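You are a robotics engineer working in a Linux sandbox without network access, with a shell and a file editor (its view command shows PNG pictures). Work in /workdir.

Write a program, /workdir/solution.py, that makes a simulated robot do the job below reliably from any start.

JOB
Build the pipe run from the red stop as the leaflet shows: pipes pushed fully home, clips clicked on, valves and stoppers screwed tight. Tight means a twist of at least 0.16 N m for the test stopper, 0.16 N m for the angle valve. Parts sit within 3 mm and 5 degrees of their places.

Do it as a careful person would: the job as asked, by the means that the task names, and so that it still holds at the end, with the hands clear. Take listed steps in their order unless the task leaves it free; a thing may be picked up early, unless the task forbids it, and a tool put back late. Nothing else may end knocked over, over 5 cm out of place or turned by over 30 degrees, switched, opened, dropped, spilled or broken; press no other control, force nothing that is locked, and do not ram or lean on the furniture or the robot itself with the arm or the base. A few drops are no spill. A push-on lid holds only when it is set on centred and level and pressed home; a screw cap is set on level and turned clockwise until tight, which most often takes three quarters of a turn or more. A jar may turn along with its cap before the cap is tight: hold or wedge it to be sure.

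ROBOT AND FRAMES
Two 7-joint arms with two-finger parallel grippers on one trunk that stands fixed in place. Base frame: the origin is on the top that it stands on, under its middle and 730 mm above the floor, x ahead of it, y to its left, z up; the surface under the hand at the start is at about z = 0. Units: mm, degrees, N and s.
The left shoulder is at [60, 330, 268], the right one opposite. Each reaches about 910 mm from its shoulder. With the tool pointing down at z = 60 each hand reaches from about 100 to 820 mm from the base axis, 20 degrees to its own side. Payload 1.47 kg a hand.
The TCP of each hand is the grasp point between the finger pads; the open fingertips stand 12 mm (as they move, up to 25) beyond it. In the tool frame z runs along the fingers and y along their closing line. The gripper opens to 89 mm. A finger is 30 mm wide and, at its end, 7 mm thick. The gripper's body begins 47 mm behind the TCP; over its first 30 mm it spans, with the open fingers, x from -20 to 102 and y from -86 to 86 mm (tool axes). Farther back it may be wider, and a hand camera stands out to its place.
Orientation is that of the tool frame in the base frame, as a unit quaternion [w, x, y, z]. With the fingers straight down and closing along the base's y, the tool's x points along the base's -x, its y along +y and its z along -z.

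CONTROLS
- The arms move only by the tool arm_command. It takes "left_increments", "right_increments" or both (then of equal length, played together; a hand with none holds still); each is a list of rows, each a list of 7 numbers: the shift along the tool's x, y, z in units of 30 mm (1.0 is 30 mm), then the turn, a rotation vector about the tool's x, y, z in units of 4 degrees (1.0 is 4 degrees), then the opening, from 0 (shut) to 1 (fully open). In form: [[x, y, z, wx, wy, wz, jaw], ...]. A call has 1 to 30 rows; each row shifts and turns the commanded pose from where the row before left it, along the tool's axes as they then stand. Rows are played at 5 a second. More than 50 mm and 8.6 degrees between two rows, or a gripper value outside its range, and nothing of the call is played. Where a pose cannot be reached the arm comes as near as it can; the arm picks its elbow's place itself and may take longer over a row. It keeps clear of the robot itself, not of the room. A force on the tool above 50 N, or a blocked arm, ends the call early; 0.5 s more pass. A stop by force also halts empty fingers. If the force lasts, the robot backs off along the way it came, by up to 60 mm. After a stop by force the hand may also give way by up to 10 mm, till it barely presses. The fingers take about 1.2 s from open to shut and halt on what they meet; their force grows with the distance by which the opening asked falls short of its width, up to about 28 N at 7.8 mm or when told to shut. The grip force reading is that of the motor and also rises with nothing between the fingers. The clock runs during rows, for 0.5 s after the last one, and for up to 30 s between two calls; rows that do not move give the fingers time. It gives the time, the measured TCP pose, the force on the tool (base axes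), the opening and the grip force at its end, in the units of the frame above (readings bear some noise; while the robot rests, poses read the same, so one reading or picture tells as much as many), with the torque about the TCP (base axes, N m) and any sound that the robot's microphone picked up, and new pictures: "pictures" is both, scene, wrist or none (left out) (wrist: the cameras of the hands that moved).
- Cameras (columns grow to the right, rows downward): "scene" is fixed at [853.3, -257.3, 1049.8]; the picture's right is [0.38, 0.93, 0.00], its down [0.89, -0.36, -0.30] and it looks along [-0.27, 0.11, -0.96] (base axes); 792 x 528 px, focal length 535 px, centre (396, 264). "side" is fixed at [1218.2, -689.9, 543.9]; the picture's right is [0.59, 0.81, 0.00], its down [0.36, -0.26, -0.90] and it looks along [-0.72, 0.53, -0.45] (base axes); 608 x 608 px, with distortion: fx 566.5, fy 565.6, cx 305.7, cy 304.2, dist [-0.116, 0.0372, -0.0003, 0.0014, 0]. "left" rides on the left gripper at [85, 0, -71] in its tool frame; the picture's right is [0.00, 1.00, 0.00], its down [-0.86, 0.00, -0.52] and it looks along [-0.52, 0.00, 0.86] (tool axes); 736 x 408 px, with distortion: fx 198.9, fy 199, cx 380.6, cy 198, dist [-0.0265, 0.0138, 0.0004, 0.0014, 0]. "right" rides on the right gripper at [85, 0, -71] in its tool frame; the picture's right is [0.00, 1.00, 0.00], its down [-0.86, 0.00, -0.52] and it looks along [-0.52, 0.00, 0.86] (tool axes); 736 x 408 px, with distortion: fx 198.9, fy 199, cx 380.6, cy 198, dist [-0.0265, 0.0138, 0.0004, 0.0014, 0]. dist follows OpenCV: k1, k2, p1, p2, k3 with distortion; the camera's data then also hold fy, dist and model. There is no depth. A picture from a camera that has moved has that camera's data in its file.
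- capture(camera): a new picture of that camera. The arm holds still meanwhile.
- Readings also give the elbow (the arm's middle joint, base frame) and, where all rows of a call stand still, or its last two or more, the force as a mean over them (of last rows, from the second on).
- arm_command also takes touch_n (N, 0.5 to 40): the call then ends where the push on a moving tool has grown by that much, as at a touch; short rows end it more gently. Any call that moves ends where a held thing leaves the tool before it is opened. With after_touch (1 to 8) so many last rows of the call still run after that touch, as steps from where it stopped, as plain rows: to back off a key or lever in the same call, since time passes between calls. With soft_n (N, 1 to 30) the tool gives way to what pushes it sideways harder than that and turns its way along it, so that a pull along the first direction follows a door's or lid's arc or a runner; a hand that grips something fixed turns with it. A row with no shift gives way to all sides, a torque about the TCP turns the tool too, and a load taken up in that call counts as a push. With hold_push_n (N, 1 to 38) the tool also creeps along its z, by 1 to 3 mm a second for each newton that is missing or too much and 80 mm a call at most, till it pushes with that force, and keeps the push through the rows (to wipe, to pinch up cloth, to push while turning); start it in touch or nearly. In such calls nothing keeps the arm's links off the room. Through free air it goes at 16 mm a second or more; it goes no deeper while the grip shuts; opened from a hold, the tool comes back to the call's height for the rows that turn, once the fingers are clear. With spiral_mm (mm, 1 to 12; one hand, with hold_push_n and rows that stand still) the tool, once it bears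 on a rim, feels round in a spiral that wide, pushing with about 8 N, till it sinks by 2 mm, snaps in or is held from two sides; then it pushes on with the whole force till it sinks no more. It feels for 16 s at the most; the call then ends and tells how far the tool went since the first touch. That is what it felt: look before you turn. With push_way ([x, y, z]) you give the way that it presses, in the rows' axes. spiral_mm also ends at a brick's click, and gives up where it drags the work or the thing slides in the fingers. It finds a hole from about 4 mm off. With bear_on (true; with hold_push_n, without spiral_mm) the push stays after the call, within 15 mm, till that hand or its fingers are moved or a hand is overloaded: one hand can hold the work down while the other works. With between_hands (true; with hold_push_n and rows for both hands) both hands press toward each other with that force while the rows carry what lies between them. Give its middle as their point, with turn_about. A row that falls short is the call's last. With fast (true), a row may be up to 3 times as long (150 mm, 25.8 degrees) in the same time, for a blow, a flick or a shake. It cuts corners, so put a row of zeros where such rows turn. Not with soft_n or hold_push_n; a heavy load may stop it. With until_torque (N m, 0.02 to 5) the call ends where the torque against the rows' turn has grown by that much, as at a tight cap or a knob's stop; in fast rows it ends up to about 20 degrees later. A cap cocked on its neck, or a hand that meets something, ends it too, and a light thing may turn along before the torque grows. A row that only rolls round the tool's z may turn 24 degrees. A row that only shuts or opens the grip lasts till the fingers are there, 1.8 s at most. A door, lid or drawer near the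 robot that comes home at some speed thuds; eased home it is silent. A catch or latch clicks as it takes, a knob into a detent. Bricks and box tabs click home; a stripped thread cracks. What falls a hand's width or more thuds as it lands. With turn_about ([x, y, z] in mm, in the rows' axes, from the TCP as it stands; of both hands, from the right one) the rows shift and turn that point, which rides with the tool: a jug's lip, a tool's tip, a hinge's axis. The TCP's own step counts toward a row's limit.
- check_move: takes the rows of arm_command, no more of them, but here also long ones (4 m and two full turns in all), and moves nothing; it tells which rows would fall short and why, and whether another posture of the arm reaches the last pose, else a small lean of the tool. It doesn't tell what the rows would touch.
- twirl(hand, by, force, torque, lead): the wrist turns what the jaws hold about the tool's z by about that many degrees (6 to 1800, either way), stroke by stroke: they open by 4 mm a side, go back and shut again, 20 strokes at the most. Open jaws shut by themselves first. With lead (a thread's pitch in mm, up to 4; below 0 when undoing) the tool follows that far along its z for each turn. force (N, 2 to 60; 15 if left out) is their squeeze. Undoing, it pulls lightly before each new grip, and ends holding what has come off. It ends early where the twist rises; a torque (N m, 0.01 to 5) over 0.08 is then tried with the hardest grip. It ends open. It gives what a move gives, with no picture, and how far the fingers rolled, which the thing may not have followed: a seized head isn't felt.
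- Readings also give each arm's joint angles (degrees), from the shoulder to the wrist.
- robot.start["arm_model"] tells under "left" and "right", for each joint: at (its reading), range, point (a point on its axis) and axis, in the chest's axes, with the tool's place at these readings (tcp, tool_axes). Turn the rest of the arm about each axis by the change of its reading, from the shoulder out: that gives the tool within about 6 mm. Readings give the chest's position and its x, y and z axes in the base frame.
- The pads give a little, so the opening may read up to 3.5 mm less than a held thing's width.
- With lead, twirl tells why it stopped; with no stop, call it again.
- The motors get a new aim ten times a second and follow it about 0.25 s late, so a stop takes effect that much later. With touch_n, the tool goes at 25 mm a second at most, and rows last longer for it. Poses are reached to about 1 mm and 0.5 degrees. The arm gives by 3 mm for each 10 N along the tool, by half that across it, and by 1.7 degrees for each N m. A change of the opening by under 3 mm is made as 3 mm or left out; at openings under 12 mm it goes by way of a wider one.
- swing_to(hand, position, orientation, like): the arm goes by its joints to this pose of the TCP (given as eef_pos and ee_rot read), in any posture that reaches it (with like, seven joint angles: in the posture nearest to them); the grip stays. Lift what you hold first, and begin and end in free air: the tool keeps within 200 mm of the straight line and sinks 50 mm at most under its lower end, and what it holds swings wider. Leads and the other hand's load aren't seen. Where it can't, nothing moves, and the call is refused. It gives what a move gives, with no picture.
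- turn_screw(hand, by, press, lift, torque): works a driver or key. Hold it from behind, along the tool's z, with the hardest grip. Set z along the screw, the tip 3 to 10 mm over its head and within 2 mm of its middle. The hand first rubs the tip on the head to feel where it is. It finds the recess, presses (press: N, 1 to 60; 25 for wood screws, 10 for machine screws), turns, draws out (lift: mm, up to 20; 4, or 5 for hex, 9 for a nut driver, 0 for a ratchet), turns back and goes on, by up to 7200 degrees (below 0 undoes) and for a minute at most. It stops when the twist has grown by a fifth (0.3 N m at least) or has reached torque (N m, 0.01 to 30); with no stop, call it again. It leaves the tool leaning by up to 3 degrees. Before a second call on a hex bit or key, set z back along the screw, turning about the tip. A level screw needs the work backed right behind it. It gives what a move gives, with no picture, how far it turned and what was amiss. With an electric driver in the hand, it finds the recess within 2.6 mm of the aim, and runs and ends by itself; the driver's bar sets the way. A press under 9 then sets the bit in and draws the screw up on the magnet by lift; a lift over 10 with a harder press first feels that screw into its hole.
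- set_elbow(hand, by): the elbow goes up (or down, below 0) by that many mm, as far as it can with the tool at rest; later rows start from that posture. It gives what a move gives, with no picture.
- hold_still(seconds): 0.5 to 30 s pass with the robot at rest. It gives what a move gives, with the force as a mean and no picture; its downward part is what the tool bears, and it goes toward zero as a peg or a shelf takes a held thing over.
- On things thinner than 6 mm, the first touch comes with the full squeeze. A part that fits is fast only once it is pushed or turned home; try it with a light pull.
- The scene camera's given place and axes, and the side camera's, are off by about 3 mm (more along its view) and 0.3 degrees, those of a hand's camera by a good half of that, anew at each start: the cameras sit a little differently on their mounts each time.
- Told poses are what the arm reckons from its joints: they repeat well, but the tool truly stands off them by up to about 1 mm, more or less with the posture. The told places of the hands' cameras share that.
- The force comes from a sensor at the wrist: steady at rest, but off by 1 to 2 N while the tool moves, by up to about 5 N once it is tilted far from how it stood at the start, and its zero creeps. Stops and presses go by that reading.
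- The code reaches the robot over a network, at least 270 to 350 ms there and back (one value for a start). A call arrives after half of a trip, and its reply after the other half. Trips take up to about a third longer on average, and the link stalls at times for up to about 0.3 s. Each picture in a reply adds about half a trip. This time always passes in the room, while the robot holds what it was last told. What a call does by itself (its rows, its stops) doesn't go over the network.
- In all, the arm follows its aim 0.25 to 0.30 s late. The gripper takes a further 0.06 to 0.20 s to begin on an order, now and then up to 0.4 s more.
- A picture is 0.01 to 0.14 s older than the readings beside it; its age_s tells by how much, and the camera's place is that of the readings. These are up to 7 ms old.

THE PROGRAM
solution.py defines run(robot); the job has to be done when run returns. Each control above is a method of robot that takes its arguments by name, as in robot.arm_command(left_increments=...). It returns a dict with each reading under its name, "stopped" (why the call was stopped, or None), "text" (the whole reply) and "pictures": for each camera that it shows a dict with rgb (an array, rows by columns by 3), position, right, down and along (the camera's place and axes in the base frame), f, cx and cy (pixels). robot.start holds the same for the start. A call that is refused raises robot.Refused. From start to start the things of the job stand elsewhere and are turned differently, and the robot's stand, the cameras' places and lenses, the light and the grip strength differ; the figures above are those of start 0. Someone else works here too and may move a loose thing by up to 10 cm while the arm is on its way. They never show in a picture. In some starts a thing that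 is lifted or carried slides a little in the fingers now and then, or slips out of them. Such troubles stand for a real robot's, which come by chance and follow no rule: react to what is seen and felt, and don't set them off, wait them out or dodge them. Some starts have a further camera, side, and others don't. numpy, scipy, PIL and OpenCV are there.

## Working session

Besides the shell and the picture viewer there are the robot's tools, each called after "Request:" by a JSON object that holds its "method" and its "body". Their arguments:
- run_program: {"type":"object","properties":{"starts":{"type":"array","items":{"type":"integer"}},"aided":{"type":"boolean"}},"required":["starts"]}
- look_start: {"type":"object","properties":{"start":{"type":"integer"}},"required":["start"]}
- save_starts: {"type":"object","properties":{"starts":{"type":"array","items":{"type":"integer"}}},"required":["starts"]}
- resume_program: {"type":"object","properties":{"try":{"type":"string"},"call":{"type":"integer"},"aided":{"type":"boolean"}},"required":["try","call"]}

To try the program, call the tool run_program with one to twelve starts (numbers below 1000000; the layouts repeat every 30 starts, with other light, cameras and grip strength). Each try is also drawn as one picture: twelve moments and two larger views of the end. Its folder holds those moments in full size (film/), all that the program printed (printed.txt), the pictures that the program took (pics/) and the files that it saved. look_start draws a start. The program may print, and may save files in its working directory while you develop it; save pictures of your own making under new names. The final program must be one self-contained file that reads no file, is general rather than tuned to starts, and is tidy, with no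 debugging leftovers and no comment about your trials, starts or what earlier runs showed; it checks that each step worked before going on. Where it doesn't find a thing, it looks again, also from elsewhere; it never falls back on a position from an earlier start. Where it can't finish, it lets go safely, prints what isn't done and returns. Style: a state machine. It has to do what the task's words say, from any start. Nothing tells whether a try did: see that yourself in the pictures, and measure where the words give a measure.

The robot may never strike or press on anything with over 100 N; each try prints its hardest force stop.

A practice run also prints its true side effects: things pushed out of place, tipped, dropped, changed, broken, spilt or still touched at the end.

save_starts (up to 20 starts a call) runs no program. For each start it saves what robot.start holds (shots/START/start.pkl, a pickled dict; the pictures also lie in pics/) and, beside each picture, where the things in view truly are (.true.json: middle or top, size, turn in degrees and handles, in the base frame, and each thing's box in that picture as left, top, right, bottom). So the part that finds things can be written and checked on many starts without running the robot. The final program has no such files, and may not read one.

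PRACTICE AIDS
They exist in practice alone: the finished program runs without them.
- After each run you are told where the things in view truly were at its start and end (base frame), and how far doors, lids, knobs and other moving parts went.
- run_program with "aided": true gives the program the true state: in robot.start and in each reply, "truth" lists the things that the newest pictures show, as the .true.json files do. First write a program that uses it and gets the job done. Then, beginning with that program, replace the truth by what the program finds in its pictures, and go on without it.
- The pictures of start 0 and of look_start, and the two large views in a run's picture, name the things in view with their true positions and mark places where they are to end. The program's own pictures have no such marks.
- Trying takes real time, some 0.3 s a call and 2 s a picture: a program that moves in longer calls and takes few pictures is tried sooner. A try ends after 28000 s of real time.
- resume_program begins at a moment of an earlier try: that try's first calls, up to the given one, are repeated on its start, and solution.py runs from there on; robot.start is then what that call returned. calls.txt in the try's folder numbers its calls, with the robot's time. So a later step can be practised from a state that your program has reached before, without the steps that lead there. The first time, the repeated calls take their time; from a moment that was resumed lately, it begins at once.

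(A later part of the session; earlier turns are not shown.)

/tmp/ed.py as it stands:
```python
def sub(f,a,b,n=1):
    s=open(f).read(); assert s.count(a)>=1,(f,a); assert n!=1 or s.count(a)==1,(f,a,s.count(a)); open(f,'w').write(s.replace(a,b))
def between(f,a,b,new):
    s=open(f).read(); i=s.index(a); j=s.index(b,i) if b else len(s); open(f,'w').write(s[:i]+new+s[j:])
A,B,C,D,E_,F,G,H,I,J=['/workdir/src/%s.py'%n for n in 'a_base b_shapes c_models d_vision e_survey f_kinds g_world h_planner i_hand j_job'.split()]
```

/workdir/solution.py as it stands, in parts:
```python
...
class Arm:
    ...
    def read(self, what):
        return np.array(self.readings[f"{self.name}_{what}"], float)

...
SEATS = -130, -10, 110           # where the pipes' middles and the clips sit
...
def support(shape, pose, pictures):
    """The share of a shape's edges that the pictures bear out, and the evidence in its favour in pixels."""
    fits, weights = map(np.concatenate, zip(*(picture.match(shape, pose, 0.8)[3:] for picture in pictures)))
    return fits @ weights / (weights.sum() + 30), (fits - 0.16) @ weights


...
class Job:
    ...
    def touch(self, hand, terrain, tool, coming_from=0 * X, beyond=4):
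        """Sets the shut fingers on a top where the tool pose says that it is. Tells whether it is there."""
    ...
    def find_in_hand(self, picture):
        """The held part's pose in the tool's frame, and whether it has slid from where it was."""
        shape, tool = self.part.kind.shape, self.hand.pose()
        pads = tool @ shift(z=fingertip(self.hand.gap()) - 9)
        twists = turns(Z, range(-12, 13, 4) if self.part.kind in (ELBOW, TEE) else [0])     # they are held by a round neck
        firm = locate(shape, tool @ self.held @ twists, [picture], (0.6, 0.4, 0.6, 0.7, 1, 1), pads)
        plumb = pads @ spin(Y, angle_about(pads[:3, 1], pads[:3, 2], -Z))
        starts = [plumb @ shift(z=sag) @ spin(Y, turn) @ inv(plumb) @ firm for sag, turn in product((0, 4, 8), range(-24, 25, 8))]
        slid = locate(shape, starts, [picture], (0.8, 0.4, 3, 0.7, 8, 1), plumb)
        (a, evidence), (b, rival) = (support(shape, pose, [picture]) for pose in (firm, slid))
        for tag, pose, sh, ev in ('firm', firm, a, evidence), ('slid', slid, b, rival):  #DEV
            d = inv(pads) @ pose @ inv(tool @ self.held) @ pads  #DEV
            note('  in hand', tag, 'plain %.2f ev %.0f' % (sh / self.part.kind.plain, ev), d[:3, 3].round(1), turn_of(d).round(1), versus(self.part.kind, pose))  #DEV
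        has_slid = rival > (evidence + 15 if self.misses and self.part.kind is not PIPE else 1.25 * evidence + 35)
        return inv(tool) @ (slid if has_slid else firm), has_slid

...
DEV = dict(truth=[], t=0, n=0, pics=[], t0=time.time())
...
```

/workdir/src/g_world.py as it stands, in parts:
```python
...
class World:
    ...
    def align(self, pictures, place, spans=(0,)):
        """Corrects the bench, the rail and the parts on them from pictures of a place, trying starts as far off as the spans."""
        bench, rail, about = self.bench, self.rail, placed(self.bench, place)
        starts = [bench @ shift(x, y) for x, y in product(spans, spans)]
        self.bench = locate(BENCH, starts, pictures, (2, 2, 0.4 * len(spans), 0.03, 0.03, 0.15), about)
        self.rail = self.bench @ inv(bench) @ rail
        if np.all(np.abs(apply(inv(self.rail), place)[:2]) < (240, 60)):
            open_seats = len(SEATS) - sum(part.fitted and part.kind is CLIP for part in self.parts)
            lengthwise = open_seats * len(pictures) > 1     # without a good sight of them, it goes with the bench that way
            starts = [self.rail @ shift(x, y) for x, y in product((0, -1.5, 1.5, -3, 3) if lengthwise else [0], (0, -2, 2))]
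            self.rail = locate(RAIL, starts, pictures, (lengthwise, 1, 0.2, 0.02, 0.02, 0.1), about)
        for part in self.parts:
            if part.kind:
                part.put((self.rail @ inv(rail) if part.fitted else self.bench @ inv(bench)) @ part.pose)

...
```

```bash
cat /tmp/o1.txt /tmp/o2.txt
```

```text
132 84/84 1.20 455 e1.4 | 1.20 451 e1.6 | 1.21 442 e1.6
132 1/0 1.07 459 e2.1 | 1.05 501 e1.8 | 1.04 493 e1.8
132 86/87 0.91 241 e0.3 | 0.91 240 e0.6 | 0.91 242 e0.6
132 1/0 1.01 466 e0.9 | 0.98 438 e0.4 | 0.99 436 e0.4
136 87/87 0.95 295 e6.1 | 1.04 336 e0.7 | 1.05 334 e0.7
136 87/87 1.04 361 e3.7 | 1.02 357 e5.8 | 1.02 355 e5.8
136 0/0 0.96 410 e0.2 | 0.96 404 e0.3 | 0.96 390 e0.2
136 1/0 0.89 340 e0.5 | 0.92 368 e0.9 | 0.90 345 e0.9
136 88/87 0.92 271 e1.3 | 0.93 276 e0.8 | 0.93 275 e0.8
136 0/0 1.02 426 e4.6 | 0.98 450 e7.3 | 0.98 433 e7.3
138 87/87 1.03 375 e1.2 | 1.03 376 e1.1 | 1.02 354 e1.1
138 0/0 0.99 433 e1.0 | 0.98 444 e1.1 | 0.97 425 e1.1
138 88/87 0.97 282 e0.4 | 0.96 296 e1.0 | 0.98 301 e1.1
138 1/0 1.08 521 e0.9 | 1.06 505 e3.8 | 1.06 499 e6.2
139 87/87 0.99 312 e0.6 | 0.93 291 e6.6 | 0.94 292 e6.6
139 1/0 0.92 368 e0.7 | 0.89 350 e6.4 | 0.90 344 e6.4
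139 88/87 1.08 342 e0.4 | 1.09 346 e1.0 | 1.09 347 e1.0
139 87/87 1.05 323 e0.4 | 1.04 320 e0.7 | 1.01 291 e0.7
139 88/87 0.92 270 e1.1 | 0.87 236 e1.7 | 0.88 232 e1.7
139 0/0 0.98 433 e1.6 | 0.93 388 e5.6 | 0.95 405 e1.5
141 87/87 0.91 274 e0.6 | 0.87 263 e6.6 | 0.88 266 e6.7
141 1/0 0.92 406 e0.8 | 0.89 379 e0.6 | 0.89 370 e1.1
141 87/87 1.06 364 e1.3 | 1.06 365 e0.8 | 1.05 350 e0.8
141 87/87 0.98 312 e0.6 | 0.97 310 e0.4 | 0.96 295 e0.4
141 66/66 1.04 390 e3.6 | 1.03 398 e1.1 | 1.03 398 e1.1
141 1/0 0.99 465 e1.3 | 0.98 455 e1.7 | 0.99 458 e1.7
141 86/87 0.99 343 e6.2 | 0.99 343 e6.5 | 0.99 336 e6.6
141 1/0 0.87 337 e2.6 | 0.87 336 e2.8 | 0.86 320 e2.8
142 87/87 1.15 403 e1.2 | 1.15 401 e1.5 | 1.16 393 e1.5
142 86/87 1.05 348 e1.0 | 1.05 348 e0.6 | 1.06 350 e0.6
142 0/0 0.99 419 e1.1 | 0.91 382 e1.5 | 0.92 378 e1.5
142 106/105 1.11 356 e1.2 | 1.12 361 e1.1 | 1.10 334 e1.0
142 1/0 1.08 539 e0.6 | 1.04 511 e4.8 | 1.09 531 e1.3
143 86/87 0.81 222 e6.8 | 0.81 227 e7.1 | 0.82 222 e7.1
143 3/0 0.72 216 e1.6 | 0.76 256 e1.6 | 0.74 235 e1.6
143 86/86 1.10 338 e0.9 | 1.08 356 e0.9 | 1.09 357 e0.9
143 1/0 1.02 470 e1.3 | 1.03 471 e1.6 | 1.04 473 e1.6
145 87/87 1.00 323 e0.6 | 0.96 295 e0.4 | 0.95 283 e0.4
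145 88/87 0.94 287 e0.7 | 0.89 262 e2.7 | 0.88 259 e7.0
145 1/0 0.93 373 e1.0 | 0.94 388 e1.1 | 0.93 378 e1.2
145 87/87 0.96 296 e0.4 | 0.96 296 e0.9 | 0.96 298 e0.9
145 87/87 1.22 417 e0.5 | 1.22 418 e0.9 | 1.21 399 e0.9
145 1/0 1.13 570 e1.5 | 1.07 519 e4.5 | 1.07 501 e3.7
146 87/87 1.17 413 e0.4 | 1.16 410 e0.8 | 1.16 409 e0.8
146 0/0 1.04 467 e1.2 | 1.02 451 e1.7 | 1.01 437 e1.7
146 106/106 1.16 345 e0.8 | 1.16 345 e0.5 | 1.18 343 e0.6
146 0/0 1.04 488 e0.9 | 1.03 480 e0.8 | 1.04 478 e0.8
147 87/87 1.12 382 e0.9 | 1.12 386 e1.0 | 1.12 371 e1.0
147 87/87 0.92 267 e0.5 | 0.92 264 e0.5 | 0.91 253 e0.5
147 1/0 0.87 329 e0.9 | 0.86 322 e1.6 | 0.86 318 e1.6
147 93/95 0.90 263 e5.5 | 0.90 263 e5.8 | 0.89 253 e5.8
147 1/0 0.98 407 e6.2 | 0.97 399 e5.8 | 0.96 387 e5.8
150 86/87 1.08 369 e1.1 | 1.08 369 e0.8 | 1.08 369 e0.8
150 0/0 0.99 455 e0.8 | 0.98 440 e0.9 | 0.97 422 e1.0
150 87/87 1.09 354 e1.2 | 1.12 368 e1.3 | 1.10 349 e1.2
150 1/0 0.90 357 e1.2 | 0.87 337 e4.5 | 0.89 341 e2.5
150 102/100 0.89 231 e1.4 | 0.90 252 e0.3 | 0.87 233 e0.3
150 86/87 1.08 380 e0.3 | 1.08 377 e0.6 | 1.08 365 e0.6
150 5/0 0.69 170 e8.2 | 0.73 205 e5.7 | 0.73 210 e3.5
152 88/87 0.92 268 e0.5 | 0.92 268 e1.1 | 0.93 265 e1.1
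152 89/87 0.92 274 e0.5 | 0.92 274 e1.0 | 0.93 274 e1.0
152 1/0 0.83 294 e1.1 | 0.81 284 e1.5 | 0.83 296 e1.4
152 98/99 0.93 274 e1.8 | 0.94 280 e1.5 | 0.91 254 e1.4
152 1/0 0.93 397 e2.6 | 0.93 394 e2.5 | 0.89 347 e7.9
```

```bash
cd /workdir; ./mk final; wc solution.py; head -5 solution.py; cat src/e_survey.py; awk 'length>135{print FILENAME": "FNR": "length}' solution.py; python -m pyflakes solution.py; grep -n "note(\|DEV\|trace\|keep(" solution.py
```

```text
 1757 11102 91519 solution.py
from dataclasses import dataclass, replace
from enum import Enum
from functools import cache
from itertools import product



# ------------------------------------------------------------------- survey

REACH = 770     # from a shoulder, along the table


def tint(picture, points):
    """The logarithm of the colours that show at these points."""
    return np.log(np.float32(sample(picture.rgb, picture.project(points))) + 8)


def find_bench(picture):
    """The bench's pose as the picture shows it: a greenish oblong on warm wood, with the rail on it."""
    points = grid((100, 1000), (-850, 850), 5, BOARD_TOP)
    colours, shown = tint(picture, points), sample(picture.clear, picture.project(points)) > 0.99
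    warmth = colours[..., 0] - colours[..., 1]
    cold, warm = np.percentile(warmth[shown], (10, 55))
    warmth = np.float32((np.clip(warmth, cold, warm) - (cold + warm) / 2) * shown)
    finds = []
    for yaw in range(0, 180, 3):
        local = np.abs(apply(spin(Z, -yaw), grid(both(480), both(480), 5)))
        beyond = np.maximum(local[..., 0] - 400, local[..., 1] - 180)
        response = cv2.filter2D(warmth, -1, np.float32(np.sign(beyond) * (np.abs(beyond) < 40)), borderType=cv2.BORDER_CONSTANT)
        x, y, _ = points.reshape(-1, 3)[response.argmax()]
        finds.append((response.max(), yaw, x, y))
    _, yaw, x, y = max(finds)
    poses = [refine(BOARD, shift(x, y) @ spin(Z, yaw + turn), [picture], (9, 9, 0, 0, 0, 2), reaches=(5, 4, 3, 2))
             for turn in (0, 180)]
    poses = [refine(BENCH, pose, [picture], (3, 3, 6, 0.4, 0.4, 0.5)) for pose in poses]
    return max(poses, key=lambda pose: support(RAIL, pose @ RAIL_ON_BENCH, [picture])[1] + support(BENCH, pose, [picture])[1])


def blur(image, sigma):
    return cv2.GaussianBlur(np.float32(image), (0, 0), sigma)


def grown(image, radius):
    return cv2.dilate(np.float32(image), cv2.getStructuringElement(cv2.MORPH_ELLIPSE, (2 * radius + 1,) * 2))


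def shades(picture, bench, points):
    """Lightness, redness and blueness at these points of the bench's frame, against the board's own colour."""
    board = apply(bench, grid((-390, 390), (-170, 170), 10, BOARD_TOP))
    grey = np.median(tint(picture, board)[sample(picture.clear, picture.project(board)) > 0.9], axis=0)
    red, light, blue = np.moveaxis(tint(picture, apply(bench, points)) - grey, -1, 0)
    return light, red - light, blue - light


def find_leaflet(picture, bench):
    """The pose of the leaflet's lower edge in the bench's frame, or None."""
    points = grid((-500, 500), (186, 400), 2)
    light, _, blue = shades(picture, bench, points)
    _, labels, stats, _ = cv2.connectedComponentsWithStats(np.uint8(blur((blue > -0.06) & (light > -0.2), 1.5) > 0.7))
    wide = [label for label, stat in enumerate(stats) if label and stat[cv2.CC_STAT_WIDTH] > 150]
    if not wide:
        return None
    sheet = points[np.isin(labels, wide)]
    left, right = (sheet[np.argmax(sheet @ (way, -1.5, 0))] for way in (-1, 1))
    return placed(spin(Z, bearing(right - left)), (left + right) / 2)


def find_spots(picture, bench, known):
    """The places in the bench's frame where each material shows beside the known prisms, the likeliest first."""
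    picture.cover([(outline, low, high, bench @ pose) for outline, low, high, pose in known])
    points = grid((-900, 900), (-210, 300), 2, 28)
    beyond = np.abs(points[..., 0]) - 400
    points[..., 2] -= np.clip(beyond / 6, 0, BOARD_TOP)
    x, y, _ = np.moveaxis(apply(bench, points), -1, 0)
    free = sample(picture.clear, picture.project(apply(bench, points))) * (np.hypot(x - 60, np.abs(y) - 330) < REACH)
    light, red, blue = shades(picture, bench, points)
    colours = dict(blue=(blue > 0.3) & (red < -0.2), brass=(blue < -0.55) & (red < 0.62),
                   copper=(red > 0.32) & (red < 0.8), white=(light > 0.3) & (red < 0.07) & (blue > 0))
    spots = {}
    for material, colour in colours.items():
        spots[material] = peaks(points, colour * free, 55 if material == "copper" else 32)
        free = free * (1 - grown(blur(colour, 2) > (0.8 if material == "white" else 0.5), 6))
        free *= beyond < 180        # only the blue stoppers roll far
    # Chrome has no colour of its own: it shows as edges that run in more than one direction.
    slope = np.dstack(np.gradient(blur(light, 0.6)))
    slope = unit(slope) * (np.clip(np.linalg.norm(slope, axis=2) / 0.04 - 1, 0, 1) * free)[..., None]
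    a, b = np.moveaxis(slope, 2, 0)
    spots["chrome"] = peaks(points, blur(a * a + b * b, 4) - np.hypot(blur(a * a - b * b, 4), blur(2 * a * b, 4)), 32)
    return spots


def peaks(points, shown, radius):
    """The middles of the part-sized patches in a map, the strongest first."""
    density, places = blur(shown, 7) - blur(shown, 20), []
    for peak in sorted(map(tuple, np.argwhere((density == grown(density, 14)) & (density > 0.04))), key=density.item)[::-1]:
        place = points[peak]
        for _ in range(3):
            place = np.average(points, (0, 1), shown * (np.linalg.norm(points - place, axis=-1) < radius))
        if place[1] > -190 and all(np.linalg.norm(place - other) > 25 for other in places):
            places.append(place)
    return places
python3.13: No module named pyflakes
```

```bash
cd /workdir; cat > /tmp/e3.py <<'E'
exec(open('/tmp/ed.py').read())
sub(J,'''        (a, evidence), (b, rival) = (support(shape, pose, [picture]) for pose in (firm, slid))
''','''        evidence, rival = (support(shape, pose, [picture])[1] for pose in (firm, slid))
        a, b = (support(shape, pose, [picture])[0] for pose in (firm, slid))  #DEV
''')
sub(A,'''from dataclasses import dataclass, replace
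''','''"""Builds the pipe run of the leaflet: fittings and pipes from the red stop on, then clips, valves and stoppers.

The scene camera finds the bench and the loose parts roughly; the hand cameras measure them by fitting the edges of
their shapes. A planner picks the grasps, with stops on the way for parts that lie the wrong way up. Parts are set
down and driven home by touch. The state machine in Job runs these steps and checks each before going on.
"""

from dataclasses import dataclass, replace
''')
E
python /tmp/e3.py; ./mk final; cat > /tmp/unused.py <<'E'
import ast,collections,re
src=open('/workdir/solution.py').read(); t=ast.parse(src)
words=collections.Counter(re.findall(r'\w+',src))
for n in ast.walk(t):
    if isinstance(n,(ast.FunctionDef,ast.ClassDef)) and words[n.name]<2 and words[n.name.upper()]<1: print('def',n.name)
    if isinstance(n,ast.Attribute) and isinstance(n.ctx,ast.Store) and not any(isinstance(m,ast.Attribute) and m.attr==n.attr and isinstance(m.ctx,ast.Load) for m in ast.walk(t)): print('attr',n.attr)
    if isinstance(n,ast.FunctionDef):
        st={m.id for m in ast.walk(n) if isinstance(m,ast.Name) and isinstance(m.ctx,ast.Store)}|{a.arg for a in n.args.args}
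        ld={m.id for m in ast.walk(n) if isinstance(m,ast.Name) and isinstance(m.ctx,ast.Load)}
        if st-ld-{'_','self'}: print(n.name,st-ld-{'_','self'})
for n in t.body:
    if isinstance(n,ast.Assign):
        for m in ast.walk(n):
            if isinstance(m,ast.Name) and isinstance(m.ctx,ast.Store) and words[m.id]<2: print('const',m.id)
import builtins
defined={m.id for m in ast.walk(t) if isinstance(m,ast.Name) and isinstance(m.ctx,ast.Store)}|{a.arg for m in ast.walk(t) if isinstance(m,ast.arguments) for a in m.args+[x for x in (m.vararg,m.kwarg) if x]}|{m.name for m in ast.walk(t) if isinstance(m,(ast.FunctionDef,ast.ClassDef,ast.ExceptHandler))}|{(a.asname or a.name) for m in ast.walk(t) if isinstance(m,(ast.Import,ast.ImportFrom)) for a in m.names}|set(dir(builtins))
print('undefined',{m.id for m in ast.walk(t) if isinstance(m,ast.Name)}-defined)
E
python /tmp/unused.py; grep -n "#" solution.py | cut -c1-170; python -c "import solution"
```

```text
search {'score'}
undefined {'creases'}
17:# ----------------------------------------------------------------- geometry
18:# Poses are 4 x 4 matrices in the base frame; units are mm, degrees and N.
90:DOWN = np.diag([1.0, -1, -1, 1])    # fingers down, hand camera toward +x
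117:# --------------------------------------------------------------------- arms
120:LEAFLET_HALF, BERTH = 212, 22       # half the leaflet's width, and the room that the arm should leave it
136:    # Balls (x, y, z, radius) that hold the shoulder's housing and the upper arm, and the elbow and the forearm.
145:        self.hurdle = None      # the pose of a level edge that the arm has to reach over, x along it
334:# ------------------------------------------------------------------- shapes
389:        distinct = np.minimum(facing, other_facing) > 0.05      # a crease of a face seen edge-on merges with the outline
419:# -------------------------------------------------------- the things of the job
420:# The bench's and the rail's frames lie on the table, x along the run, away from the red stop.
421:# A part's frame lies at its foot, z up as it is to be fitted; a pipe's lies in its middle.
424:RING_TOP, THREAD = 46, 10        # the height of a fitting, and the length that screws into it
428:STATIONS = -190.3, -70.7, 48.9, 168.5    # where the fittings stand along the rail
429:SEATS = -130, -10, 110           # where the pipes' middles and the clips sit
464:# ------------------------------------------------------------------- vision
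586:# ------------------------------------------------------------------- survey
588:REACH = 770     # from a shoulder, along the table
661:        free *= beyond < 180        # only the blue stoppers roll far
662:    # Chrome has no colour of its own: it shows as edges that run in more than one direction.
682:# ------------------------------------------------------------------- grasps
705:# A grasp: the tool's pose in the part's frame, the width it shuts on, and how much less surely it holds than the best.
737:    plain: float        # the share of its edges that shows in a good fit
738:    downs: tuple        # the directions in its frame that may point down when it rests; the first is how it is fitted
739:    twins: tuple        # the turns about its z after which it fits as before
742:    axle: np.ndarray = None     # the axis about which it is round
789:# -------------------------------------------------------------------- world
829:    doubt: int = 0          # 1 for a faint spot, 2 where a close look found nothing
832:    fresh: bool = False     # whether the pose was seen since the last upset
896:            lengthwise = open_seats * len(pictures) > 1     # without a good sight of them, it goes with the bench that way
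916:            if kind is PIPE and not self.coppery(pose, pictures):       # any two long edges look like a pipe
943:# ----------------------------------------------------------------- planning
1013:        if self.kind is PIPE:       # the other hand needs room to hold the fitting down, and a shallow grasp slips
1017:        return 4 * np.abs(tools[:, 1, 1]) * (self.kind is not CLIP)     # a push across the pads would pivot a fitting
1077:# -------------------------------------------------------------------- hands
1156:# ---------------------------------------------------------------------- job
1164:    entry: float = 0.0          # how far beyond its place it is set down, to be pushed toward the red stop
1165:    base: "Station" = None      # what it is pushed or screwed into
1169:    pressed: bool = False       # whether it has had the firm push that ends all doubt
1190:STOP_PLAY = 0.5     # the first elbow is left so far from the red stop; the first pipe's push closes the gap
1191:RUN_PLAY = 0.8      # how much longer the run is at ease than when it is pressed against the red stop
1192:RUN_UP = 11.5       # how far behind the last elbow's body the leaning fingers are set down
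1194:TEETERING, SAFE_FOOTING = 4, 120        # distances behind the board's front edge
1195:SLIDE_FIT, CLOSE_UP, PUSH_FIT, FIRM_PUSH, HOLD_DOWN, LEVEL, CLICK_FIT = 4, 9, 27, 38, 28, 15, 38      # the most force for each
1196:TIGHT = 0.28        # N m
1210:        self.hand = self.hands[0]       # the hand at work
1211:        self.part = None                # the part being worked on
1212:        self.hop = None                 # the carry under way
1213:        self.held = None                # the part's pose in the tool's frame while the hand holds it
1214:        self.taken_at = None            # the tool's pose where it took the part
1215:        self.misses = 0                 # how often the held part has landed too high
1229:    # Helpers
1333:    # States
1529:        twists = turns(Z, range(-12, 13, 4) if self.part.kind in (ELBOW, TEE) else [0])     # they are held by a round neck
1548:        if part.kind is PIPE:       # it lands off its middle, and would pivot under a firmer touch
1602:            self.hand.press(SLIDE_FIT)      # lays the pipe level on its seat
```

```bash
cd /workdir; cat > /tmp/e4.py <<'E'
exec(open('/tmp/ed.py').read())
sub(G,'''            open_seats = len(SEATS)''','''            # Only the open clip seats tell where the rail is lengthwise; with too little sight of them it follows the bench.
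            open_seats = len(SEATS)''')
sub(G,'''     # without a good sight of them, it goes with the bench that way''','')
E
python /tmp/e4.py; ./mk final; python -c "import solution"; sed -n 886,905p solution.py; rm -rf src_044; cp -r src src_044; cp solution.py /tmp/final_044.py; df -h /workdir | tail -1; du -sh runs
```

```text
                           if not any(part.covers(place) for part in same if part.doubt < 2)]

    def align(self, pictures, place, spans=(0,)):
        """Corrects the bench, the rail and the parts on them from pictures of a place, trying starts as far off as the spans."""
        bench, rail, about = self.bench, self.rail, placed(self.bench, place)
        starts = [bench @ shift(x, y) for x, y in product(spans, spans)]
        self.bench = locate(BENCH, starts, pictures, (2, 2, 0.4 * len(spans), 0.03, 0.03, 0.15), about)
        self.rail = self.bench @ inv(bench) @ rail
        if np.all(np.abs(apply(inv(self.rail), place)[:2]) < (240, 60)):
            # Only the open clip seats tell where the rail is lengthwise; with too little sight of them it follows the bench.
            open_seats = len(SEATS) - sum(part.fitted and part.kind is CLIP for part in self.parts)
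            lengthwise = open_seats * len(pictures) > 1
            starts = [self.rail @ shift(x, y) for x, y in product((0, -1.5, 1.5, -3, 3) if lengthwise else [0], (0, -2, 2))]
            self.rail = locate(RAIL, starts, pictures, (lengthwise, 1, 0.2, 0.02, 0.02, 0.1), about)
        for part in self.parts:
            if part.kind:
                part.put((self.rail @ inv(rail) if part.fitted else self.bench @ inv(bench)) @ part.pose)

    def coppery(self, pose, pictures):
        """Whether one of the pictures shows copper along a pipe at this pose; in others it may shine white."""
/dev/vda        252G  7.9G   74G  10% /
6.0G	runs
```

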